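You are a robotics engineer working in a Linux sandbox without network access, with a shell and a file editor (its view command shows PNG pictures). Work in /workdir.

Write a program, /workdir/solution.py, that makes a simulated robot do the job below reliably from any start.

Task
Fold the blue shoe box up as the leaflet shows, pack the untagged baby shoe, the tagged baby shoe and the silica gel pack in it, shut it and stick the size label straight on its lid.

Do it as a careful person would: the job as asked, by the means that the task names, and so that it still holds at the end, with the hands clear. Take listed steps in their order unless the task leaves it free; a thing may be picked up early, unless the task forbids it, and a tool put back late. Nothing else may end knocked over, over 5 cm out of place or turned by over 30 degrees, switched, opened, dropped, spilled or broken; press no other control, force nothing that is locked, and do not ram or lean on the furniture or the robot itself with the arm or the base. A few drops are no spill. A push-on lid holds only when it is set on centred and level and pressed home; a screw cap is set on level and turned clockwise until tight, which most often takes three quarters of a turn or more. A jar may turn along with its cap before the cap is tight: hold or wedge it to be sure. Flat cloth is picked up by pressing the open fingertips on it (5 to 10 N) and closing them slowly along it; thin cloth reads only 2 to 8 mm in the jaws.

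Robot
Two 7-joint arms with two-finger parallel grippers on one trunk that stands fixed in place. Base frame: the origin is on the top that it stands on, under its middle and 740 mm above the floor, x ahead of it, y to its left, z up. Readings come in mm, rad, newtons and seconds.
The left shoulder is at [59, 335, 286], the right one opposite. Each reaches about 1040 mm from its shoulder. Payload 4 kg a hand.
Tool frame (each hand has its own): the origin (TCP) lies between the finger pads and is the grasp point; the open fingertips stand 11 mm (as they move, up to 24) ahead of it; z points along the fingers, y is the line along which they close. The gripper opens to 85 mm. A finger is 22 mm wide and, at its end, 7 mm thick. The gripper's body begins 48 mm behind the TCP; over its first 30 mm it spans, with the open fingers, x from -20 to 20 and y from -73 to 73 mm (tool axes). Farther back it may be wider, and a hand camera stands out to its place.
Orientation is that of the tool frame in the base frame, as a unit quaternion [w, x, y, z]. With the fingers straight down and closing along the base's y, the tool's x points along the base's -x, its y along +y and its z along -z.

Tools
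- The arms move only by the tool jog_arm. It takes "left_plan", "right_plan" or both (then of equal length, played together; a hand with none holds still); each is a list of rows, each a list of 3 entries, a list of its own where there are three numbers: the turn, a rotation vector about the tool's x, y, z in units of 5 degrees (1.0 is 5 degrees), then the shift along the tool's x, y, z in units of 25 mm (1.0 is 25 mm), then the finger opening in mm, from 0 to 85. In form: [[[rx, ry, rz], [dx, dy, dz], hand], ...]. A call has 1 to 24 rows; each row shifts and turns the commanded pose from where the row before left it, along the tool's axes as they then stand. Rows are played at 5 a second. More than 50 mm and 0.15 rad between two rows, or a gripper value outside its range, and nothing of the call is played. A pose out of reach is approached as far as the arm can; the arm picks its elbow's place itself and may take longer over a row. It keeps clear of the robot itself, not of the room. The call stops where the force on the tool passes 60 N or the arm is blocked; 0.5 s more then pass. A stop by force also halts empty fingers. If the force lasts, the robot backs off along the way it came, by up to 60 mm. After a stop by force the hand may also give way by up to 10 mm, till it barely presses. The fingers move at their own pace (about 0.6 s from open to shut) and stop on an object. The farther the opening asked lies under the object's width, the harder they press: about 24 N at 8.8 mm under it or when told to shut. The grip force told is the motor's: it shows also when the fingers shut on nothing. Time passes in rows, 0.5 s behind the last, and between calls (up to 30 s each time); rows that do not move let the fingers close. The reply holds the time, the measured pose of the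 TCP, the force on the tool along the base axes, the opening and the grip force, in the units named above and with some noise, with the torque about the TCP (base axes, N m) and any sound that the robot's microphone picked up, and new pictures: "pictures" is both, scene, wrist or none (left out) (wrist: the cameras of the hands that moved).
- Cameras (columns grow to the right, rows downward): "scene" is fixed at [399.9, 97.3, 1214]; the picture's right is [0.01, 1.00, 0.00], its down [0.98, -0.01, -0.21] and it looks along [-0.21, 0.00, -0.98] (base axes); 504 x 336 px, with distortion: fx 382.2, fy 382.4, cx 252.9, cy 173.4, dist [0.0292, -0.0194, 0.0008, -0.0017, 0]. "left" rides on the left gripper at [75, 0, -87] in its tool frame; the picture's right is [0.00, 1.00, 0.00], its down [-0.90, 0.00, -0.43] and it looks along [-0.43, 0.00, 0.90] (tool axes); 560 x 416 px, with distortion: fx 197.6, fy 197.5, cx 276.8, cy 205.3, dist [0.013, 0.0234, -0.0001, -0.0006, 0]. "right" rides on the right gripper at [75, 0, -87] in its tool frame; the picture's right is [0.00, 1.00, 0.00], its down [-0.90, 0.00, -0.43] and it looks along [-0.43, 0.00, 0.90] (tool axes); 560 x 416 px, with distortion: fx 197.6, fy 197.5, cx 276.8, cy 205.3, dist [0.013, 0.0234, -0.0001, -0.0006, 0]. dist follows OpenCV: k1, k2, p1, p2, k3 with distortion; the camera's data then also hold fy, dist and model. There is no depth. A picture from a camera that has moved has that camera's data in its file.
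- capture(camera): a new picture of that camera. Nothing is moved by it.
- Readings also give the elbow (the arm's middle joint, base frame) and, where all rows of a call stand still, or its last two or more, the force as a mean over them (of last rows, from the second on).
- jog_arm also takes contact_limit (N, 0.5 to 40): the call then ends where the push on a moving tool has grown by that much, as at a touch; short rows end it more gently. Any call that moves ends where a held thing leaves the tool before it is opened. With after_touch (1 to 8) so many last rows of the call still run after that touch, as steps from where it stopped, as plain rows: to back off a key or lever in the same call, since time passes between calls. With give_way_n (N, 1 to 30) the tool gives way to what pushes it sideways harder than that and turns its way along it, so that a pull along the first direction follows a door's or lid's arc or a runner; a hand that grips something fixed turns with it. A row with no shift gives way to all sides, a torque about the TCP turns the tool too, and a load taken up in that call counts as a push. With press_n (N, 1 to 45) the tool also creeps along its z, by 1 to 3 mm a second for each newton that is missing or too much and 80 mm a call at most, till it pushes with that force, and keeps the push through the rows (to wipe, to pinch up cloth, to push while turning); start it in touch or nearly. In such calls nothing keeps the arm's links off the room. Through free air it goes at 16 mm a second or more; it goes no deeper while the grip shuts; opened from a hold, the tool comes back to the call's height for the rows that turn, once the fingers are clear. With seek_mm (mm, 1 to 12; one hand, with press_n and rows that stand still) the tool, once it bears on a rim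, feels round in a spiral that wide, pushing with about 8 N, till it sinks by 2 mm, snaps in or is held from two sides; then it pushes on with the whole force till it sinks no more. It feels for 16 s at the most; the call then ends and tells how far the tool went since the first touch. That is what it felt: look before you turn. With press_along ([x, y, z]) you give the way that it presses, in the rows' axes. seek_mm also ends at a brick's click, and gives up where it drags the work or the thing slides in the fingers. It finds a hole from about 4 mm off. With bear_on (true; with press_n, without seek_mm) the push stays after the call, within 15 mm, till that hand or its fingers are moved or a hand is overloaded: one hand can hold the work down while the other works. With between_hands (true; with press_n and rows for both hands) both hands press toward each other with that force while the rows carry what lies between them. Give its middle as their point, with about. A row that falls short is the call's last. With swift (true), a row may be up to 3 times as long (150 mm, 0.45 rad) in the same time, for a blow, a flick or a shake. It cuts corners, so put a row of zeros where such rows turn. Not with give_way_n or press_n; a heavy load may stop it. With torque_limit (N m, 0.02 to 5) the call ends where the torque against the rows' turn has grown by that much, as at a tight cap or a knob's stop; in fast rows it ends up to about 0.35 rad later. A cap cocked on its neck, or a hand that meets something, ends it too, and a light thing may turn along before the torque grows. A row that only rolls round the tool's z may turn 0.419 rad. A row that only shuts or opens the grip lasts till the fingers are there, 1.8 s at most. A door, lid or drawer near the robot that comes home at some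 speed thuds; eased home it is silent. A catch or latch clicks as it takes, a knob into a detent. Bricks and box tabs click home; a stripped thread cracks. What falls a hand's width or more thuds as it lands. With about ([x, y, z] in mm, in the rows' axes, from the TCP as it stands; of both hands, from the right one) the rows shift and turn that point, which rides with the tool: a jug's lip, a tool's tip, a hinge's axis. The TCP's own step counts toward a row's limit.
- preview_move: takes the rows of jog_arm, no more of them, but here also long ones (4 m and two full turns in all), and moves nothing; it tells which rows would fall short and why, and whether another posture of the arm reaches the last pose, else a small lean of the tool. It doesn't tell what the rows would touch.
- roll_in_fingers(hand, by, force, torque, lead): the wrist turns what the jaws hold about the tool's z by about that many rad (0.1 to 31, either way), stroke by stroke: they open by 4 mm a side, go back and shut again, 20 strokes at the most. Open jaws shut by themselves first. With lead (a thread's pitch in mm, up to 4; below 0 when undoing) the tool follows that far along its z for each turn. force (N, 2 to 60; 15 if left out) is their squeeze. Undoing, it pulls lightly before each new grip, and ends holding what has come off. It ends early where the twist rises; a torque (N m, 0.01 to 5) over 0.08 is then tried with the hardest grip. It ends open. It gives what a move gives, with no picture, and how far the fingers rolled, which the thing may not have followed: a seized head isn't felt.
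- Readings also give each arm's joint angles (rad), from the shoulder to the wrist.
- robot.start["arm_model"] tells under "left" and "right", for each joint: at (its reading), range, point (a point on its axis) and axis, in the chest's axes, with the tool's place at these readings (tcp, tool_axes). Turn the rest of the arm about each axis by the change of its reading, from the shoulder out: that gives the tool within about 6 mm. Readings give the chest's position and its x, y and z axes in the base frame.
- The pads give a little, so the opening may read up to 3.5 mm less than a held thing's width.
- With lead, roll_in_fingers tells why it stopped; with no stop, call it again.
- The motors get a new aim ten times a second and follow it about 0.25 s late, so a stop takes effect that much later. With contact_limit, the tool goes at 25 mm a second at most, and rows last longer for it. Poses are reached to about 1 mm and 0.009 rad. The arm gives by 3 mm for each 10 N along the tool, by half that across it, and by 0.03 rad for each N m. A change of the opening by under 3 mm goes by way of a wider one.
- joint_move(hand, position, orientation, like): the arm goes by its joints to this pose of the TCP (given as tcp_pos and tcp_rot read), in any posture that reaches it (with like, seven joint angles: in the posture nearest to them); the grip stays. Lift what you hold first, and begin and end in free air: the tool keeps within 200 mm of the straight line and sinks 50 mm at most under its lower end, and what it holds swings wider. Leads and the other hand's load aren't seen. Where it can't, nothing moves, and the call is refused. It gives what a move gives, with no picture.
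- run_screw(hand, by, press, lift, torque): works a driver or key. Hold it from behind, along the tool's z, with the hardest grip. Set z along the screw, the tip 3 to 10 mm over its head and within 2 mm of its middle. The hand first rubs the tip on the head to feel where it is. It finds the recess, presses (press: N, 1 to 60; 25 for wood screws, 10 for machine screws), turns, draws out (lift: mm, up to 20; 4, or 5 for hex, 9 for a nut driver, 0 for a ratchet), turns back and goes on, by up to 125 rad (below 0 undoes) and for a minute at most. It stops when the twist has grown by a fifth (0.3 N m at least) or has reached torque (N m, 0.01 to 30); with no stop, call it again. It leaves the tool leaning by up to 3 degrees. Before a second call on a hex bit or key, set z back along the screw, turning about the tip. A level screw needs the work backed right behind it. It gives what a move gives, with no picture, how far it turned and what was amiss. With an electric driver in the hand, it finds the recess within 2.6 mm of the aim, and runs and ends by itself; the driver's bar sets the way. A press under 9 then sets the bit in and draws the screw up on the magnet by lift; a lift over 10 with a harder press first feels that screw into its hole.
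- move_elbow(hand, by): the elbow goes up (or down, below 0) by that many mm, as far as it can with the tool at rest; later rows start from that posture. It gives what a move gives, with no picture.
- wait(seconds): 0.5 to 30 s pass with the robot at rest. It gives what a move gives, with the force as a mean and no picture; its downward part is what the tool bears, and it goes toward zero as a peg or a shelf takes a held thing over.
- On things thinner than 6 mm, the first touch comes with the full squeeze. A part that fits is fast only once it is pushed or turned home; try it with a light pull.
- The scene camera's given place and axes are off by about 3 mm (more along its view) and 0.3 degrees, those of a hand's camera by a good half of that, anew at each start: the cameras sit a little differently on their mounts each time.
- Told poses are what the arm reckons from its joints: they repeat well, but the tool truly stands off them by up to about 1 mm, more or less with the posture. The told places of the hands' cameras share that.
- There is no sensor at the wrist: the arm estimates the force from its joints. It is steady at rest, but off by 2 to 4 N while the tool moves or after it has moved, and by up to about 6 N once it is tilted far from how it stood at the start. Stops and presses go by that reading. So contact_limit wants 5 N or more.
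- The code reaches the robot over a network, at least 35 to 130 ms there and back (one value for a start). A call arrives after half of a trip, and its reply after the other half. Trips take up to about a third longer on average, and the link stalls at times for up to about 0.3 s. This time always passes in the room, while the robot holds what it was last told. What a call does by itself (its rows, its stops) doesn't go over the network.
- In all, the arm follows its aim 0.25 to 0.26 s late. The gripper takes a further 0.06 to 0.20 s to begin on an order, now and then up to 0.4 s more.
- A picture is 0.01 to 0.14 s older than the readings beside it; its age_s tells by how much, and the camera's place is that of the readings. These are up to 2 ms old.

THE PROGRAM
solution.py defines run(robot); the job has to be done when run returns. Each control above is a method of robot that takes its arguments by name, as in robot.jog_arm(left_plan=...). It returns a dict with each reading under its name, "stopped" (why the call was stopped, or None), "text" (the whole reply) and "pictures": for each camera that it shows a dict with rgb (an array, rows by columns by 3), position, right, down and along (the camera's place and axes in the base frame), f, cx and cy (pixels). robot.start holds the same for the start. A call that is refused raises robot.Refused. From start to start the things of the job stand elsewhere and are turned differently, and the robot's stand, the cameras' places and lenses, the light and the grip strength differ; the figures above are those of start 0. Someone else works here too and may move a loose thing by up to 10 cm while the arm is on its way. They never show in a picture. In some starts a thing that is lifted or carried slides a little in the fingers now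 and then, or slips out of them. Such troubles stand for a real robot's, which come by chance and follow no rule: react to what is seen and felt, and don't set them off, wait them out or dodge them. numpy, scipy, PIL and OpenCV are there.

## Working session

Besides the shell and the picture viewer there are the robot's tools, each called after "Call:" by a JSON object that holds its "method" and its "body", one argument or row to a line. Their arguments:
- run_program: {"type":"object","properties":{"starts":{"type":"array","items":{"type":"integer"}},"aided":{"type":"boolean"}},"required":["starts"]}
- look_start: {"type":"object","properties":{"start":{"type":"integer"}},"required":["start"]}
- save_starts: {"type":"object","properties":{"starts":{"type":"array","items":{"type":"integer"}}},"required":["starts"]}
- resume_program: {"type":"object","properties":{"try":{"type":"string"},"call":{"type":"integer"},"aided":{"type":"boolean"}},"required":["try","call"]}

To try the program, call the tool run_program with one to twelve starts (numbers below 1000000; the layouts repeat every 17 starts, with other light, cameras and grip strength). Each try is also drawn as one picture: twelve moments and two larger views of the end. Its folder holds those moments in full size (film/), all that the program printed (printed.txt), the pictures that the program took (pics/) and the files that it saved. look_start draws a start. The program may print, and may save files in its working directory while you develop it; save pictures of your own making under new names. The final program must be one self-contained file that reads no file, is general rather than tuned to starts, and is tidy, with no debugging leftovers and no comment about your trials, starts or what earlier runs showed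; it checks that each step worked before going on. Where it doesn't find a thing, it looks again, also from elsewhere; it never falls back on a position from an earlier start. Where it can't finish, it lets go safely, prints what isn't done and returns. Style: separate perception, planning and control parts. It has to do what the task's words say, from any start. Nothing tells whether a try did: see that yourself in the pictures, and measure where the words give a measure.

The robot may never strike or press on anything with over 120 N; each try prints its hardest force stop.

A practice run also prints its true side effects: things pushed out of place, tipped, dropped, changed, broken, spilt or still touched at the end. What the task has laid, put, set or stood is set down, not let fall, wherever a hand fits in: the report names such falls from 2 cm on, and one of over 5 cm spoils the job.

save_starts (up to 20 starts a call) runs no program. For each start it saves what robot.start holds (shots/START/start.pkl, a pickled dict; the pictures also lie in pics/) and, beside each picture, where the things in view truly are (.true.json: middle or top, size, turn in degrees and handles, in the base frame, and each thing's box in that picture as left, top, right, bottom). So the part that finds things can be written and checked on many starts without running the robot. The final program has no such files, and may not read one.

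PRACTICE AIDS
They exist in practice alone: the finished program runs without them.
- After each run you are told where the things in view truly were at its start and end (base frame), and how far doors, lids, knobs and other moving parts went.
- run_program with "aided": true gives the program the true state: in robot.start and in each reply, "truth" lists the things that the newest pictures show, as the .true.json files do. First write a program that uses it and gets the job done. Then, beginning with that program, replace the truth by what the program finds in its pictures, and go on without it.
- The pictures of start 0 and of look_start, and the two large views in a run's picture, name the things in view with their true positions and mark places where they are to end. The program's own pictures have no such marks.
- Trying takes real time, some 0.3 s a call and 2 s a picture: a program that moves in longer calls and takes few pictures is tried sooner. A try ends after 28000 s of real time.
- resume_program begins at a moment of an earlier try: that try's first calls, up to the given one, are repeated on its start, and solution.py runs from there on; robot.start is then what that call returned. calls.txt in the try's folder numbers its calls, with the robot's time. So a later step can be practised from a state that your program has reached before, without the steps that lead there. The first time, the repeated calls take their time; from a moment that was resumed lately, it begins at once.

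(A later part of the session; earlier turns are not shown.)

Call:
{"method": "run_program", "body": {
  "starts": [16,9,8,14],
  "aided": true
}}

```text
start 16: the program ran to its end; ended at 279 s after 139 calls; force stops 0; side effects: none; picture: runs/059_start16/film.png
truly, at the start (base frame, mm): blue shoe box middle [276.0, 90.0, 2.0], turned 88.0 degrees; untagged baby shoe middle [356.0, -306.0, 31.0], turned -113.0 degrees; blue shoe box inside top [272.0, 90.0, 3.0], turned 88.0 degrees; tagged baby shoe middle [11.0, -168.0, 31.0], turned 103.0 degrees; silica gel pack middle [157.0, -242.0, 13.0], turned 171.0 degrees; size label middle [327.0, 458.0, 75.0], turned 124.0 degrees; shoe strap middle [363.0, -309.0, 46.0], turned to -0.0 degrees (shut 0.0, open 110.0); blue shoe box front wall middle [380.0, 87.0, 2.0], turned to 0.0 degrees (shut 90.0, open 0.0); blue shoe box right front ear middle [382.0, 222.0, 2.0], turned to -0.0 degrees (shut 90.0, open 0.0); blue shoe box left front ear middle [375.0, -48.0, 2.0], turned to -0.0 degrees (shut 90.0, open 0.0); blue shoe box right outer wall middle [280.0, 236.0, 2.0], turned to -0.0 degrees (shut 90.0, open 0.0); blue shoe box left inner wall middle [270.0, -137.0, 2.0], turned to 0.0 degrees (shut 90.0, open 0.0); blue shoe box right wall top middle [281.0, 277.0, 2.0], turned to 0.0 degrees (shut 90.0, open 0.0); blue shoe box left wall top middle [271.0, -97.0, 2.0], turned to 0.0 degrees (shut 90.0, open 0.0); blue shoe box right inner wall middle [282.0, 317.0, 2.0], turned to 0.0 degrees (shut 90.0, open 0.0); blue shoe box left outer wall middle [272.0, -56.0, 2.0], turned to -0.0 degrees (shut 90.0, open 0.0)
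truly, at the end (base frame, mm): blue shoe box middle [408.0, 32.0, 2.0], turned 90.0 degrees; untagged baby shoe middle [356.0, -306.0, 31.0], turned -113.0 degrees; blue shoe box inside top [404.0, 32.0, 3.0], turned 90.0 degrees; tagged baby shoe middle [11.0, -168.0, 31.0], turned 103.0 degrees; silica gel pack middle [157.0, -242.0, 13.0], turned 171.0 degrees; size label middle [405.0, 52.0, 3.0], turned -90.0 degrees; label feeder middle [297.0, 439.0, 38.0], turned 124.0 degrees; shoe strap middle [363.0, -309.0, 46.0], turned to -0.0 degrees (shut 0.0, open 110.0)
truly, parts that move: shoe strap turns from 0 (shut) to 110 (open) degrees: -0 at the start, -0 to -0 on the way, -0 at the end; blue shoe box front wall turns from 90 (shut) to 0 (open) degrees: 0 at the start, 0 to 0.1 on the way, 0.1 at the end; blue shoe box right front ear turns from 90 (shut) to 0 (open) degrees: -0 at the start, -0 to 0.1 on the way, 0.1 at the end; blue shoe box left front ear turns from 90 (shut) to 0 (open) degrees: -0 at the start, -0 to 0.1 on the way, 0.1 at the end; blue shoe box right outer wall turns from 90 (shut) to 0 (open) degrees: -0 at the start, -0 to -0 on the way, 0 at the end; blue shoe box left inner wall turns from 90 (shut) to 0 (open) degrees: 0 at the start, 0 to 0 on the way, -0 at the end; blue shoe box right wall top turns from 90 (shut) to 0 (open) degrees: 0 at the start, 0 to 1 on the way, 0.8 at the end; blue shoe box left wall top turns from 90 (shut) to 0 (open) degrees: 0 at the start, 0 to 0.9 on the way, 0.8 at the end
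end

start 9: the program ran to its end; ended at 246 s after 120 calls; force stops 0; side effects: none; picture: runs/059_start9/film.png
truly, at the start (base frame, mm): blue shoe box middle [326.0, -256.0, 2.0], turned 93.0 degrees; untagged baby shoe middle [289.0, -712.0, 31.0], turned -173.0 degrees; blue shoe box inside top [322.0, -256.0, 3.0], turned 93.0 degrees; tagged baby shoe middle [157.0, -555.0, 31.0], turned -108.0 degrees; silica gel pack middle [9.0, -506.0, 13.0], turned 41.0 degrees; size label middle [186.0, 102.0, 75.0], turned 57.0 degrees; blue shoe box right front ear middle [421.0, -115.0, 2.0], turned to -0.0 degrees (shut 90.0, open 0.0); baby shoe tag middle [182.0, -563.0, 52.0], turned to 0.0 degrees (shut -10.0, open 30.0); shoe strap middle [163.0, -557.0, 46.0], turned to -0.0 degrees (shut 0.0, open 110.0); blue shoe box front wall middle [430.0, -249.0, 2.0], turned to 0.0 degrees (shut 90.0, open 0.0); blue shoe box right outer wall middle [318.0, -110.0, 2.0], turned to -0.0 degrees (shut 90.0, open 0.0); blue shoe box right wall top middle [315.0, -69.0, 2.0], turned to 0.0 degrees (shut 90.0, open 0.0); shoe strap middle [290.0, -719.0, 46.0], turned to -0.0 degrees (shut 0.0, open 110.0); blue shoe box right inner wall middle [313.0, -29.0, 2.0], turned to 0.0 degrees (shut 90.0, open 0.0); blue shoe box left front ear middle [437.0, -384.0, 2.0], turned to -0.0 degrees (shut 90.0, open 0.0); blue shoe box right back ear middle [216.0, -127.0, 2.0], turned to 0.0 degrees (shut 90.0, open 0.0)
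truly, at the end (base frame, mm): blue shoe box middle [400.0, -157.0, 2.0], turned 91.0 degrees; untagged baby shoe middle [289.0, -712.0, 31.0], turned -173.0 degrees; blue shoe box inside top [396.0, -157.0, 3.0], turned 91.0 degrees; tagged baby shoe middle [157.0, -555.0, 31.0], turned -108.0 degrees; silica gel pack middle [9.0, -506.0, 13.0], turned 41.0 degrees; size label middle [404.0, -138.0, 3.0], turned 90.0 degrees; baby shoe tag middle [182.0, -563.0, 52.0], turned to 0.0 degrees (shut -10.0, open 30.0); shoe strap middle [290.0, -719.0, 46.0], turned to -0.0 degrees (shut 0.0, open 110.0); shoe strap middle [163.0, -557.0, 46.0], turned to -0.0 degrees (shut 0.0, open 110.0); blue shoe box left inner wall middle [404.0, -384.0, 2.0], turned to -0.0 degrees (shut 90.0, open 0.0); blue shoe box left wall top middle [404.0, -344.0, 2.0], turned to 0.9 degrees (shut 90.0, open 0.0); blue shoe box left back ear middle [300.0, -295.0, 2.0], turned to 0.1 degrees (shut 90.0, open 0.0); blue shoe box left outer wall middle [403.0, -303.0, 2.0], turned to 0.0 degrees (shut 90.0, open 0.0); blue shoe box left lid wing middle [195.0, -287.0, 2.0], turned to 0.0 degrees (shut 90.0, open 0.0)
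truly, parts that move: blue shoe box right front ear turns from 90 (shut) to 0 (open) degrees: -0 at the start, -0 to -0 on the way, 0 at the end; baby shoe tag turns from -10 (shut) to 30 (open) degrees: 0 at the start, 0 to 0 on the way, 0 at the end; shoe strap turns from 0 (shut) to 110 (open) degrees: -0 at the start, -0 to -0 on the way, -0 at the end; blue shoe box front wall turns from 90 (shut) to 0 (open) degrees: 0 at the start, 0 to 0.1 on the way, 0.1 at the end; blue shoe box right outer wall turns from 90 (shut) to 0 (open) degrees: -0 at the start, -0 to 0.1 on the way, 0 at the end; blue shoe box right wall top turns from 90 (shut) to 0 (open) degrees: 0 at the start, 0 to 0.6 on the way, 0.5 at the end; shoe strap turns from 0 (shut) to 110 (open) degrees: -0 at the start, -0 to -0 on the way, -0 at the end; blue shoe box right inner wall turns from 90 (shut) to 0 (open) degrees: 0 at the start, 0 to 0 on the way, -0 at the end
end

start 8: the program ran to its end; ended at 76 s after 36 calls; force stops 0; side effects: none; picture: runs/059_start8/film.png
truly, at the start (base frame, mm): blue shoe box middle [247.0, 144.0, 2.0], turned 99.0 degrees; untagged baby shoe middle [296.0, -234.0, 31.0], turned -168.0 degrees; blue shoe box inside top [243.0, 144.0, 3.0], turned 99.0 degrees; tagged baby shoe middle [36.0, -191.0, 31.0], turned 136.0 degrees; silica gel pack middle [160.0, -324.0, 13.0], turned -162.0 degrees; size label middle [335.0, 554.0, 75.0], turned 126.0 degrees; blue shoe box left front ear middle [370.0, 28.0, 2.0], turned to -0.0 degrees (shut 90.0, open 0.0); shoe strap middle [298.0, -241.0, 46.0], turned to -0.0 degrees (shut 0.0, open 110.0); blue shoe box left inner wall middle [284.0, -80.0, 2.0], turned to 0.0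 degrees (shut 90.0, open 0.0); blue shoe box left wall top middle [277.0, -40.0, 2.0], turned to 0.0 degrees (shut 90.0, open 0.0); blue shoe box right front ear middle [326.0, 295.0, 2.0], turned to -0.0 degrees (shut 90.0, open 0.0); blue shoe box left outer wall middle [271.0, 0.0, 2.0], turned to -0.0 degrees (shut 90.0, open 0.0); label feeder middle [305.0, 532.0, 38.0], turned 126.0 degrees; blue shoe box front wall middle [349.0, 161.0, 2.0], turned to 0.0 degrees (shut 90.0, open 0.0); blue shoe box right wall top middle [216.0, 329.0, 2.0], turned to 0.0 degrees (shut 90.0, open 0.0); blue shoe box right outer wall middle [223.0, 288.0, 2.0], turned to -0.0 degrees (shut 90.0, open 0.0)
truly, at the end (base frame, mm): blue shoe box middle [247.0, 144.0, 2.0], turned 99.0 degrees; untagged baby shoe middle [296.0, -234.0, 31.0], turned -168.0 degrees; blue shoe box inside top [243.0, 144.0, 3.0], turned 99.0 degrees; tagged baby shoe middle [36.0, -191.0, 31.0], turned 136.0 degrees; silica gel pack middle [160.0, -324.0, 13.0], turned -162.0 degrees; size label middle [335.0, 554.0, 75.0], turned 126.0 degrees; blue shoe box left front ear middle [370.0, 28.0, 2.0], turned to -0.0 degrees (shut 90.0, open 0.0); blue shoe box front wall middle [349.0, 161.0, 2.0], turned to 0.0 degrees (shut 90.0, open 0.0); blue shoe box left outer wall middle [271.0, 0.0, 2.0], turned to -0.0 degrees (shut 90.0, open 0.0); blue shoe box left wall top middle [277.0, -40.0, 2.0], turned to 0.0 degrees (shut 90.0, open 0.0); blue shoe box left inner wall middle [284.0, -80.0, 2.0], turned to 0.0 degrees (shut 90.0, open 0.0); shoe strap middle [298.0, -241.0, 46.0], turned to -0.0 degrees (shut 0.0, open 110.0); blue shoe box right front ear middle [326.0, 295.0, 2.0], turned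 to -0.0 degrees (shut 90.0, open 0.0); blue shoe box left back ear middle [167.0, -6.0, 2.0], turned to 0.0 degrees (shut 90.0, open 0.0); blue shoe box back wall middle [144.0, 127.0, 2.0], turned to -0.0 degrees (shut 90.0, open 0.0); blue shoe box right outer wall middle [223.0, 288.0, 2.0], turned to -0.0 degrees (shut 90.0, open 0.0)
truly, parts that move: blue shoe box left front ear turns from 90 (shut) to 0 (open) degrees: -0 at the start, -0 to -0 on the way, -0 at the end; shoe strap turns from 0 (shut) to 110 (open) degrees: -0 at the start, -0 to -0 on the way, -0 at the end; blue shoe box left inner wall turns from 90 (shut) to 0 (open) degrees: 0 at the start, 0 to 0 on the way, 0 at the end; blue shoe box left wall top turns from 90 (shut) to 0 (open) degrees: 0 at the start, 0 to 0 on the way, 0 at the end; blue shoe box right front ear turns from 90 (shut) to 0 (open) degrees: -0 at the start, -0 to -0 on the way, -0 at the end; blue shoe box left outer wall turns from 90 (shut) to 0 (open) degrees: -0 at the start, -0 to -0 on the way, -0 at the end; blue shoe box front wall turns from 90 (shut) to 0 (open) degrees: 0 at the start, 0 to 0 on the way, 0 at the end; blue shoe box right wall top turns from 90 (shut) to 0 (open) degrees: 0 at the start, 0 to 0 on the way, 0 at the end
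stopped in 0 find Trouble('a pose was out of reach')
stopped 0 find

start 14: the program ran to its end; ended at 288 s after 113 calls; force stops 0; side effects: none; picture: runs/059_start14/film.png
truly, at the start (base frame, mm): blue shoe box middle [238.0, 221.0, 2.0], turned -119.0 degrees; untagged baby shoe middle [86.0, 656.0, 31.0], turned 72.0 degrees; blue shoe box inside top [242.0, 219.0, 3.0], turned -119.0 degrees; tagged baby shoe middle [166.0, 528.0, 31.0], turned -116.0 degrees; silica gel pack middle [33.0, 569.0, 13.0], turned -177.0 degrees; size label middle [206.0, -90.0, 75.0], turned -126.0 degrees; blue shoe box right lid wing middle [360.0, 12.0, 2.0], turned to 0.0 degrees (shut 90.0, open 0.0); leaflet middle [638.0, 436.0, 133.0], turned -77.0 degrees; label feeder middle [236.0, -112.0, 38.0], turned -126.0 degrees; blue shoe box right back ear middle [264.0, 53.0, 2.0], turned to 0.0 degrees (shut 90.0, open 0.0); blue shoe box lid middle [420.0, 122.0, 2.0], turned to -0.0 degrees (shut 90.0, open 0.0); blue shoe box tuck flap middle [506.0, 75.0, 2.0], turned to -0.0 degrees (shut 90.0, open 0.0); blue shoe box left inner wall middle [347.0, 420.0, 2.0], turned to 0.0 degrees (shut 90.0, open 0.0); blue shoe box back wall middle [330.0, 171.0, 2.0], turned to -0.0 degrees (shut 90.0, open 0.0); baby shoe tag middle [190.0, 517.0, 52.0], turned to 0.0 degrees (shut -10.0, open 30.0); shoe strap middle [172.0, 525.0, 46.0], turned to -0.0 degrees (shut 0.0, open 110.0)
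truly, at the end (base frame, mm): blue shoe box middle [324.0, 144.0, 2.0], turned -136.0 degrees; untagged baby shoe middle [86.0, 656.0, 31.0], turned 72.0 degrees; blue shoe box inside top [327.0, 141.0, 3.0], turned -136.0 degrees; tagged baby shoe middle [166.0, 528.0, 31.0], turned -116.0 degrees; silica gel pack middle [33.0, 569.0, 13.0], turned -177.0 degrees; size label middle [206.0, -90.0, 75.0], turned -126.0 degrees; blue shoe box left outer wall middle [430.0, 245.0, 2.0], turned to 0.0 degrees (shut 90.0, open 0.0); blue shoe box right lid wing middle [376.0, -92.0, 2.0], turned to 0.4 degrees (shut 90.0, open 0.0); blue shoe box lid middle [466.0, -5.0, 2.0], turned to 0.0 degrees (shut 90.0, open 0.0); blue shoe box left back ear middle [493.0, 163.0, 2.0], turned to 0.3 degrees (shut 90.0, open 0.0); blue shoe box left wall top middle [459.0, 273.0, 2.0], turned to 0.7 degrees (shut 90.0, open 0.0); blue shoe box back wall middle [396.0, 69.0, 2.0], turned to -0.0 degrees (shut 90.0, open 0.0); blue shoe box right back ear middle [297.0, -23.0, 2.0], turned to 0.1 degrees (shut 90.0, open 0.0); blue shoe box left inner wall middle [488.0, 301.0, 2.0], turned to 0.0 degrees (shut 90.0, open 0.0); blue shoe box tuck flap middle [534.0, -77.0, 2.0], turned to 0.3 degrees (shut 90.0, open 0.0); blue shoe box left front ear middle [351.0, 312.0, 2.0], turned to 0.0 degrees (shut 90.0, open 0.0)
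truly, parts that move: blue shoe box right lid wing turns from 90 (shut) to 0 (open) degrees: 0 at the start, 0 to 0.4 on the way, 0.4 at the end; blue shoe box right back ear turns from 90 (shut) to 0 (open) degrees: 0 at the start, 0 to 0.1 on the way, 0.1 at the end; blue shoe box lid turns from 90 (shut) to 0 (open) degrees: -0 at the start, -0 to -0 on the way, 0 at the end; blue shoe box tuck flap turns from 90 (shut) to 0 (open) degrees: -0 at the start, -0 to 0.3 on the way, 0.3 at the end; blue shoe box left inner wall turns from 90 (shut) to 0 (open) degrees: 0 at the start, 0 to 0 on the way, 0 at the end; blue shoe box back wall turns from 90 (shut) to 0 (open) degrees: -0 at the start, -0 to -0 on the way, -0 at the end; baby shoe tag turns from -10 (shut) to 30 (open) degrees: 0 at the start, 0 to 0 on the way, 0 at the end; shoe strap turns from 0 (shut) to 110 (open) degrees: -0 at the start, -0 to -0 on the way, -0 at the end
stopped 1 place
```

```bash
cd /workdir && for s in 16 9; do echo "#### $s"; sed -n '/== 2 label/,$p' runs/059_start$s/log.txt | cut -c1-220 | grep -v "peel_label 1 \|peel_label 2 " ; done
```

```text
#### 16
== 2 label call 33 t103
  PLAN choose_label_hold (LabelHold(hand='left', camera=0, tilt=45), LabelHold(hand='left', camera=0, tilt=45), Frame(x=np.float64(20.0), y=np.float64(0.0), yaw=np.float64(-180.0))) 0s
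 34 t108 come_to> 17 l [407. 512. 163.] r92 r [ 330. -560.  330.] r-4
  SEE#19 size label True (array([327. , 459.7, 123.7]), array([ 1.4, -1. , -0.3])) ([327.0, 458.0, 75.0], 124.0, 0)
 36 t110 come_to> 1 l [407. 513. 163.] r92 r [ 330. -560.  330.] r-4
 38 t116 _move 22 l e[-2.   3.8 -5.2] F[ -3.   3. -12.] w0.4 r92
 79 t179 _move 2 l e[0.1 1.6 0.8] F[-0.  0.  1.] w0.4 r92
 81 t182 _move 2 l e[-0.2  1.   0.6] F[-0.  0.  1.] w0.4 r92
 83 t184 _move 2 l e[0.1 0.9 0.6] F[-1.  0.  1.] w0.4 r92
 85 t186 _move 2 l e[-0.3  0.9  0.3] F[-0. -1.  0.] w0.4 r92
 87 t189 _move 2 l e[-0.7  1.1  0.4] F[-1. -0.  1.] w0.4 r92
 89 t192 _move 2 l e[0.1 1.8 0.6] F[-1. -0.  1.] w0.4 r92
 91 t194 _move 2 l e[0.1 1.5 0.9] F[-1.  0.  1.] w0.4 r92
 93 t196 _move 2 l e[0.  1.5 0.5] F[-1.  0.  1.] w0.4 r92
 95 t199 _move 2 l e[-0.1  1.6  0.5] F[-1.  0.  1.] w0.4 r92
 97 t202 _move 2 l e[-0.1  1.7 -0.1] F[-0. -0.  2.] w0.4 r92
 99 t204 _move 2 l e[-0.1  1.4  0.7] F[-1.  1.  2.] w0.4 r92
 101 t206 _move 2 l e[ 0.   1.2 -0.4] F[-0. -1.  1.] w0.4 r93
 103 t209 _move 1 l e[-0.1  1.6  0.2] F[-2. -0.  1.] w0.4 r93
 105 t211 _move 2 l e[-0.3  1.6 -0.4] F[-1.  0.  2.] w0.4 r93
 106 t212 _move 1 l e[-0.2  1.5  0.6] F[-1.  0.  1.] w0.4 r93
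  PLAN choose_label_hold (LabelHold(hand='left', camera=0, tilt=45), LabelHold(hand='left', camera=0, tilt=45), Frame(x=np.float64(20.0), y=np.float64(0.0), yaw=np.float64(-180.0))) 0s
 107 t214 stick_label> 1 r [ 330. -560.  330.] r-4
 109 t222 stick_label> 33 l [371.  50. 102.] r74
 110 t225 stick_label> 16 r [517.  13. 186.] r-41
  LOOK#20 stick_label moved[ 1.1  1.  -0.1] err[-0.1  0.3 -0.1] q0.96 n430 0.3s 
  HELD#22 [-0.4 -0.3  0.6] q0.97 n112 53.45246861879481 (array([-1.2, -3.7,  0. ]), [405.0, 51.0, 59.0], 57)
 116 t233 _move 28 l e[ 0.2  0.8 -0.1] F[ 0. -2.  3.] w0.4 r92
    label#24 (array([ 19.1,   3.8, 179.1]), [3.0, 25.0], 1)
 119 t236 _move 11 r e[0.6 0.1 3.4] F[-2.  2. 12.] w0.0 r-44
    label#26 (array([ 19.1,   3.8, 179.1]), [3.0, 25.0], 0)
 123 t243 _move 25 l e[ 0.3  0.1 -0.9] F[-0.  0.  0.] w8.0 r87
    label#28 (array([ 20.1,   3.8, 179.1]), [3.0, 4.0], 0)
 126 t248 stick_label> 19 l [330. 560. 330.] r-0
 131 t271 _move 103 r e[ 0.5  1.1 -1.6] F[1. 1. 1.] w0.0 r-41
    label#30 (array([  21.1,    2.8, -179.9]), [3.0, 4.0], 0)
 134 t274 view_box> 10 l [438. 191. 241.] r30 r [ 437. -129.  241.] r-45
  LOOK#32 stick_label moved[ 0.8 -1.1  0.2] err[-0.3 -0.9  0.1] q0.98 n587 0.3s 
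 139 t279 label> 12 l [330. 560. 330.] r-0 r [ 330. -560.  330.] r-2
== END call 139 t279
#### 9
== 2 label call 30 t98
  PLAN choose_label_hold (LabelHold(hand='right', camera=0, tilt=45), LabelHold(hand='right', camera=0, tilt=35), Frame(x=np.float64(20.0), y=np.float64(0.0), yaw=np.float64(0.0))) 0s
 31 t103 come_to> 16 r [266.  49. 163.] r28 l [330. 560. 330.] r-4
  SEE#19 size label True (array([184.7, 102.3,  56.4]), array([-0.4,  1.3, -0.6])) ([186.0, 102.0, 75.0], 57.0, 0)
 33 t105 come_to> 1 r [265.  49. 163.] r28 l [330. 560. 330.] r-4
 35 t111 _move 22 r e[ 0.   2.6 -6.4] F[  2.   2. -16.] w0.3 r29
 56 t143 _move 2 r e[-0.5  0.3 -1. ] F[-3. -1. -4.] w0.3 r29
 58 t146 _move 1 r e[-1.  -0.3 -0.5] F[-2. -2. -2.] w0.3 r28
 60 t148 _move 2 r e[-0.5 -0.2 -0.9] F[-2. -2. -2.] w0.3 r28
 62 t151 _move 2 r e[-0.2 -0.1 -1. ] F[-3. -2. -2.] w0.3 r28
 64 t153 _move 2 r e[-0.9 -0.1 -1.1] F[-1. -0. -2.] w0.3 r27
 66 t156 _move 1 r e[-1.   0.  -0.6] F[-2. -1. -3.] w0.3 r27
 68 t158 _move 1 r e[-0.8 -0.3 -1.1] F[-3. -1. -3.] w0.3 r27
 70 t160 _move 1 r e[-0.9 -0.4 -1.6] F[-2. -0. -2.] w0.3 r27
 72 t162 _move 1 r e[-0.8 -0.2 -0.7] F[-2. -1. -3.] w0.3 r26
 74 t165 _move 1 r e[-1.   0.2 -0.9] F[-2. -0. -3.] w0.3 r26
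 76 t167 _move 1 r e[-0.8 -0.  -0.7] F[-2. -2. -2.] w0.3 r26
 78 t170 _move 2 r e[-0.7  0.1 -1.4] F[-3. -1. -1.] w0.3 r25
 80 t172 _move 1 r e[-1.   0.2 -0.9] F[-1. -0. -2.] w0.3 r25
 82 t174 _move 1 r e[-0.9 -0.1 -1.2] F[-3. -0. -2.] w0.3 r25
 84 t176 _move 1 r e[-0.8 -0.2 -0.9] F[-2. -1. -3.] w0.3 r25
 86 t179 _move 1 r e[-0.9 -0.2 -1.1] F[-2. -1. -2.] w0.3 r25
 87 t180 _move 1 r e[-0.6  0.5 -0.4] F[-2. -1. -2.] w0.3 r23
  PLAN choose_label_hold (LabelHold(hand='right', camera=0, tilt=45), LabelHold(hand='right', camera=0, tilt=35), Frame(x=np.float64(20.0), y=np.float64(0.0), yaw=np.float64(0.0))) 0s
 88 t181 stick_label> 1 l [330. 560. 330.] r-4
 89 t183 stick_label> 8 r [ 433. -135.  105.] r57
 91 t190 stick_label> 28 l [ 280. -138.  186.] r-43
  LOOK#20 stick_label moved[ 0.5 -0.1  0. ] err[ 0.7 -0.9  0. ] q1.00 n406 0.5s 
  HELD#22 [ 2.  -1.9  1.1] q0.40 n40 60.93896767666826 (array([ 0.7, -6.5,  0. ]), [405.0, -135.0, 56.0], 65)
 97 t199 _move 34 r e[-0.6  0.7  1. ] F[-2.  1.  3.] w0.3 r58
    label#24 (array([19.3, -4.4, -1. ]), [3.0, 28.0], 0)
 100 t202 _move 11 l e[ 0.2 -1.1  3.1] F[ 4.  2. 10.] w0.0 r-36
    label#26 (array([19.3, -4.4, -1. ]), [3.0, 28.0], 0)
 104 t209 _move 26 r e[-0.6  0.7 -0.6] F[-2.  0. -1.] w8.4 r61
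    label#28 (array([19.3, -4.4, -1. ]), [3.0, 4.0], 0)
 107 t214 stick_label> 18 r [ 330. -560.  330.] r1
 112 t237 _move 103 l e[ 0.4 -0.8 -1.7] F[-0.  0. -1.] w0.0 r-43
    label#30 (array([17.2, -5.4, -1. ]), [3.0, 4.0], 0)
 115 t240 view_box> 9 l [426.   5. 241.] r-41 r [ 432. -315.  241.] r-6
  LOOK#32 stick_label moved[-2.  -1.7  0.1] err[-0.4 -0.7  0.1] q0.96 n504 0.4s 
 120 t246 label> 17 l [330. 560. 330.] r-4 r [ 330. -560.  330.] r2
== END call 120 t246
```

```bash
cd /workdir && for s in 8 14; do echo "#### $s"; cat runs/059_start$s/log.txt | cut -c1-260 | tail -45 ; done
```

```text
#### 8
== 0 find call 0 t0
 1 t6 view_from> 24 l [300. 330. 420.] r28 r [ 300. -330.  420.] r2
 5 t9 view_from> 7 l [330. 560. 330.] r30 r [ 330. -560.  330.] r3
 9 t23 view_box> 15 l [251. 306. 241.] r40 r [304. -10. 241.] r-16
 12 t35 close_view> 8 r [ 297. -235.  166.] r-23 l [330. 560. 330.] r30
  SEE#11 untagged shoe True (array([ 296.5, -235.6, -168.3]), array([-0.2,  1.7, -0.3])) ([296.0, -234.0, 31.0], -168.0, 0)
 14 t43 close_view> 7 r [  64. -166.  161.] r-28 l [330. 560. 330.] r30
  SEE#12 tagged shoe False False ([36.0, -191.0, 31.0], 136.0, 0)
 16 t46 view_from> 10 l [300. 330. 420.] r28 r [ 300. -330.  420.] r-1
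 20 t52 close_view> 12 r [  38. -156.  161.] r-16 l [330. 560. 330.] r29
  SEE#16 tagged shoe False False ([36.0, -191.0, 31.0], 136.0, 0)
 22 t57 view_from> 18 l [330. 560. 330.] r29 r [ 330. -560.  330.] r3
 26 t63 close_view> 18 r [  38. -156.  161.] r-16 l [330. 560. 330.] r29
  SEE#20 tagged shoe False False ([36.0, -191.0, 31.0], 136.0, 0)
  TIGHT view_from travel left reach 86 at 28/29 [550. 300. 350.] [ 618.   89. -176.] roll 176 at 28
  TIGHT view_from travel right reach 80 at 0/16 [  68. -133.  175.] [335.  58.   8.] roll 176 at 15
 29 t71 view_from> 29 l [550. 300. 350.] r-139 r [ 550. -300.  350.] r150
  TIGHT close_view travel left reach 92 at 0/20 [547. 261. 341.] [ 614.   87. -174.] roll 174 at 0
   ! 33 ['left hand out of reach, approached as far as the arm can: row 7 (row 7: joint 1 at its end (1 is at the shoulder); short by 4.0 mm and 0.0 rad)']
 33 t76 close_view> 29 l [470.  43. 285.] r-122 r [ 516. -386.  346.] r112
  TROUBLE Trouble('a pose was out of reach') ['find', 'survey', 'search', 'close_view', 'travel_alone', 'travel', '<lambda>', '_', 'play']
  state#24 {}
#### 14
 67 t205 _move 6 r e[ 1.5 -0.3  5.5] F[ 5. -0. 16.] w0.0 r59 l e[-0.7 -0.3  5.6] F[ 1. -2. 16.] w0.0 r23
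 68 t210 _move 24 r e[ 1.8 -0.6 -0.4] F[ 0. -1. -2.] w0.0 r87 l e[-1.1  0.4 -0.4] F[-1. -0. -1.] w0.0 r56
  LOOK#39 push_blank moved[-35.3 -45.2 -11.9] err[-0.6 -0.7 -0.6] q0.94 n493 0.5s 
  PLAN pushers [('right', array([ 70. , 105. ,  21.1])), ('left', array([-140. ,   10. ,   21.1]))] 0s
 71 t212 push_blank> 3 r [338.  35. 134.] r64 l [399. 257. 134.] r37
 72 t214 _move 6 r e[ 2.3 -0.5  5.5] F[ 4. -0. 15.] w0.0 r58 l e[-0.6 -0.3  5.4] F[ 2. -2. 17.] w0.0 r22
 73 t220 _move 24 r e[ 1.4 -0.7 -0.9] F[-1.  1. -2.] w0.0 r86 l e[-0.9 -0.1 -0.2] F[-1.  1. -1.] w0.0 r55
  LOOK#41 push_blank moved[-34.5 -45.2 -11.8] err[-0.4 -0.4 -0.2] q0.95 n497 0.5s 
  PLAN pushers [('right', array([ 70. , 105. ,  21.1])), ('left', array([-140. ,   10. ,   21.1]))] 0s
 76 t222 push_blank> 3 r [339.  33. 134.] r63 l [402. 255. 134.] r36
 77 t224 _move 6 r e[ 1.6 -1.1  5.6] F[ 3.  1. 16.] w0.0 r56 l e[-0.5 -0.6  5.6] F[ 1. -2. 17.] w0.0 r20
 78 t230 _move 24 r e[ 1.2 -2.1 -1.7] F[-0.  2.  0.] w0.0 r85 l e[-0.7 -0.2  0.1] F[ 1.  1. -1.] w0.0 r54
  LOOK#43 push_blank moved[-34.2 -43.9 -12.4] err[-0.7 -0.4 -0.3] q0.94 n489 0.4s 
  PLAN pushers [('right', array([ 70. , 105. ,  21.1])), ('left', array([-140. ,   10. ,   21.1]))] 0s
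 81 t232 push_blank> 3 r [340.  31. 134.] r62 l [407. 251. 134.] r34
 82 t234 _move 6 r e[ 2.1 -1.9  5.3] F[ 5.  1. 17.] w0.0 r55 l e[-0.6  0.1  5.5] F[ 1. -3. 17.] w0.0 r20
 83 t239 _move 24 r e[ 0.8 -1.3 -0.3] F[ 2. -0. -3.] w0.0 r85 l e[-0.1 -0.2 -0.4] F[-1.  0. -1.] w0.0 r53
  LOOK#45 push_blank moved[-33.6 -44.4 -12.4] err[-0.2 -0.3 -0.3] q0.95 n492 0.7s 
  PLAN pushers [('right', array([ 70. , 105. ,  21.1])), ('left', array([-140. ,   10. ,   21.1]))] 0s
 86 t242 push_blank> 3 r [340.  29. 134.] r61 l [411. 248. 134.] r33
 87 t244 _move 6 r e[ 1.9 -0.3  5.4] F[ 4. -1. 16.] w0.0 r54 l e[-1.4 -0.4  5.5] F[-0. -3. 16.] w0.0 r19
 88 t249 _move 24 r e[ 1.9 -1.1 -0.9] F[-1. -0. -1.] w0.0 r85 l e[-0.8 -0.3 -0.2] F[-1. -0. -0.] w0.0 r52
  LOOK#47 push_blank moved[-34.5 -45.4 -13. ] err[-0.5 -0.4 -0.3] q0.95 n489 0.4s 
  PLAN pushers [('right', array([ 70. , 105. ,  21.1])), ('left', array([-140. ,   10. ,   21.1]))] 0s
 91 t251 push_blank> 3 r [342.  27. 134.] r60 l [416. 245. 134.] r32
 92 t253 _move 6 r e[ 1.9 -1.2  5.4] F[ 3.  0. 15.] w0.0 r53 l e[-0.9  0.5  5.5] F[ 2. -3. 15.] w0.0 r18
 93 t258 _move 24 r e[ 1.9 -1.  -0.7] F[-1. -0. -1.] w0.0 r84 l e[-0.7 -0.3  0.2] F[-1.  0. -1.] w0.0 r51
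  LOOK#49 push_blank moved[-34.1 -46.2 -13. ] err[-0.2 -0.8 -0.1] q0.94 n488 0.5s 
  PLAN pushers [('right', array([ 70. , 105. ,  21.1])), ('left', array([-140. ,   10. ,   21.1]))] 0s
 96 t260 push_blank> 3 r [342.  25. 134.] r59 l [420. 242. 134.] r31
 97 t262 _move 6 r e[ 1.9 -1.2  5.4] F[ 5.  0. 17.] w0.0 r52 l e[-1.5 -0.7  5.5] F[ 1. -4. 17.] w0.0 r17
 98 t268 _move 24 r e[ 2.1 -1.  -0.6] F[-1. -2. -1.] w0.0 r83 l e[-0.8 -0.3 -0. ] F[-1.  0. -1.] w0.0 r50
  LOOK#51 push_blank moved[-33.7 -45.9 -13.2] err[-0.6 -0.2  0.1] q0.94 n490 0.5s 
  PLAN pushers [('right', array([ 70. , 105. ,  21.1])), ('left', array([-140. ,   10. ,   21.1]))] 0s
 101 t270 push_blank> 3 r [343.  24. 134.] r58 l [424. 240. 134.] r30
 102 t271 _move 6 r e[ 2.  -1.3  5.4] F[ 4. -0. 14.] w0.0 r51 l e[-1.5 -0.3  5.5] F[ 1. -3. 16.] w0.0 r17
 103 t277 _move 24 r e[ 1.6 -0.8 -0.7] F[-1.  1. -1.] w0.0 r83 l e[-0.6 -0.3 -0.2] F[-0.  0. -1.] w0.0 r49
  LOOK#53 push_blank moved[-33.  -46.3 -13.2] err[ 0.1 -0.7 -0.6] q0.94 n487 0.8s 
  PLAN pushers [('right', array([ 70. , 105. ,  21.1])), ('left', array([-140. ,   10. ,   21.1]))] 0s
 106 t279 push_blank> 3 r [344.  22. 134.] r57 l [428. 237. 134.] r29
 107 t281 _move 6 r e[ 1.5 -1.   5.4] F[ 3.  2. 15.] w0.0 r50 l e[-1.2  0.   5.5] F[ 0. -2. 14.] w0.0 r17
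 108 t286 _move 24 r e[ 2.4 -0.6 -0.5] F[ 1. -1. -0.] w0.0 r81 l e[-0.9  0.4 -0.5] F[ 1.  1. -1.] w0.0 r49
  LOOK#55 push_blank moved[-32.6 -45.2 -13.6] err[-0.2 -0.9 -0.6] q0.93 n480 0.6s 
  TROUBLE Trouble('the flat box could not be slid into reach') ['place_blank']
  state#57 {}
```

```bash
cd /workdir && cat rp.py && sed -n '/== 1 place/,$p' runs/059_start14/log.txt | cut -c1-200 | head -30
```

```text
from ptest import *
import zlib,functools
exec(open('/workdir/p/d2_cell.py').read())
@functools.lru_cache(8)
def looks(run): return pickle.loads(zlib.decompress(open(f'/workdir/runs/{run}/looks.z','rb').read()))
def getview(run,i,final=False):
    L=looks(run); d=L[i]; files=sorted(glob.glob(f'/workdir/runs/{run}/pics/*.png'),key=lambda f:int(os.path.basename(f).split('_')[0])); n0=sum('/000_' in f for f in files)
    f=f"/workdir/runs/{run}/pics/000_{d['camera']}.png" if d['index']==0 else files[n0+d['index']-1]
    assert f.endswith(d['camera']+'.png'),(f,d['camera'])
    c=tools.load(f); e=[x for x in L if x['camera']==d['camera']][-1] if final else d
    v=View(d['camera'],c,e['cast'],dict(e['mounts']),[p*1. for p in d['cover']]); v.d=d
    v.rgb=cv2.undistort(c['rgb'],np.array([[c['f'],0,c['cx']],[0,c['fy'],c['cy']],[0,0,1]]),c['dist']); return v
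def cls(v,c):
    w=copy.copy(v); w.rgb=np.uint8(np.clip(v.colour[c]*100+128+40*np.sign(v.colour[c]),0,255))[...,None].repeat(3,2); return w
def err(F,T,per=360): return vec(*T.local(F.origin)[:2],(F.yaw-T.yaw+per/2)%per-per/2).round(1)
def label(im,t): cv2.putText(im,str(t),(5,18),0,.6,(255,255,0),2); return im
def show(run,ids,cols=3,z=1,cover=False): mosaic([label(draw(getview(run,i),z=z,cover=cover),i) for i in ids],cols)
== 1 place call 50 t160
  PLAN choose_place (1, array([ 460., -175.,  -60.])) 8s
  PLAN pushers [('right', array([90. , 20. , 21.1])), ('left', array([-70. , 105. ,  21.1]))] 0s
 51 t174 push_blank> 14 r [212. 133. 134.] r58 l [364. 233. 134.] r59
 52 t175 _move 6 r e[ 0.9 -1.3  5.3] F[ 4.  0. 14.] w0.0 r53 l e[-0.3 -0.2  5.4] F[ 1. -2. 17.] w0.0 r42
 53 t182 _move 24 r e[ 0.4 -1.4 -0.8] F[-0.  0.  2.] w0.0 r76 l e[-0.7  0.5  0.1] F[-0.  0. -0.] w0.0 r71
  LOOK#33 push_blank moved[-12.9  10.8 -12.6] err[-0.4 -0.5  0.2] q0.91 n461 0.6s 
  PLAN pushers [('right', array([90. , 20. , 21.1])), ('left', array([-140. ,   10. ,   21.1]))] 0s
 56 t184 push_blank> 3 r [253.  86. 134.] r60 l [369. 285. 134.] r45
 57 t186 _move 6 r e[ 1.2 -1.3  5.5] F[ 4.  0. 17.] w0.0 r53 l e[-0.1 -0.7  5.4] F[ 0. -4. 16.] w0.0 r26
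 58 t191 _move 24 r e[ 1.3 -1.2 -1. ] F[-0. -1. -1.] w0.0 r80 l e[-0.2  0.2  0.2] F[1. 1. 0.] w0.0 r63
  LOOK#35 push_blank moved[-35.8 -34.2 -13.9] err[-0.9 -0.4 -0.7] q0.96 n450 0.5s 
  PLAN pushers [('right', array([90. , 20. , 21.1])), ('left', array([-140. ,   10. ,   21.1]))] 0s
 61 t194 push_blank> 3 r [257.  79. 134.] r56 l [387. 269. 134.] r41
 62 t196 _move 6 r e[ 2.1 -0.6  5.4] F[ 4.  0. 15.] w0.0 r49 l e[-0.4  0.2  5.5] F[ 1. -2. 16.] w0.0 r24
 63 t201 _move 24 r e[ 2.  -0.4 -0.2] F[-0. -0. -0.] w0.0 r78 l e[-0.1 -0.2 -0. ] F[-0. -0. -1.] w0.0 r59
  LOOK#37 push_blank moved[-33.8 -41.  -12.9] err[ 0.2 -0.3  0.2] q0.95 n452 0.4s 
  PLAN pushers [('right', array([ 70. , 105. ,  21.1])), ('left', array([-140. ,   10. ,   21.1]))] 0s
 66 t203 push_blank> 3 r [338.  37. 134.] r65 l [395. 260. 134.] r38
 67 t205 _move 6 r e[ 1.5 -0.3  5.5] F[ 5. -0. 16.] w0.0 r59 l e[-0.7 -0.3  5.6] F[ 1. -2. 16.] w0.0 r23
 68 t210 _move 24 r e[ 1.8 -0.6 -0.4] F[ 0. -1. -2.] w0.0 r87 l e[-1.1  0.4 -0.4] F[-1. -0. -1.] w0.0 r56
  LOOK#39 push_blank moved[-35.3 -45.2 -11.9] err[-0.6 -0.7 -0.6] q0.94 n493 0.5s 
  PLAN pushers [('right', array([ 70. , 105. ,  21.1])), ('left', array([-140. ,   10. ,   21.1]))] 0s
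 71 t212 push_blank> 3 r [338.  35. 134.] r64 l [399. 257. 134.] r37
 72 t214 _move 6 r e[ 2.3 -0.5  5.5] F[ 4. -0. 15.] w0.0 r58 l e[-0.6 -0.3  5.4] F[ 2. -2. 17.] w0.0 r22
 73 t220 _move 24 r e[ 1.4 -0.7 -0.9] F[-1.  1. -2.] w0.0 r86 l e[-0.9 -0.1 -0.2] F[-1.  1. -1.] w0.0 r55
  LOOK#41 push_blank moved[-34.5 -45.2 -11.8] err[-0.4 -0.4 -0.2] q0.95 n497 0.5s 
  PLAN pushers [('right', array([ 70. , 105. ,  21.1])), ('left', array([-140. ,   10. ,   21.1]))] 0s
 76 t222 push_blank> 3 r [339.  33. 134.] r63 l [402. 255. 134.] r36
 77 t224 _move 6 r e[ 1.6 -1.1  5.6] F[ 3.  1. 16.] w0.0 r56 l e[-0.5 -0.6  5.6] F[ 1. -2. 17.] w0.0 r20
```

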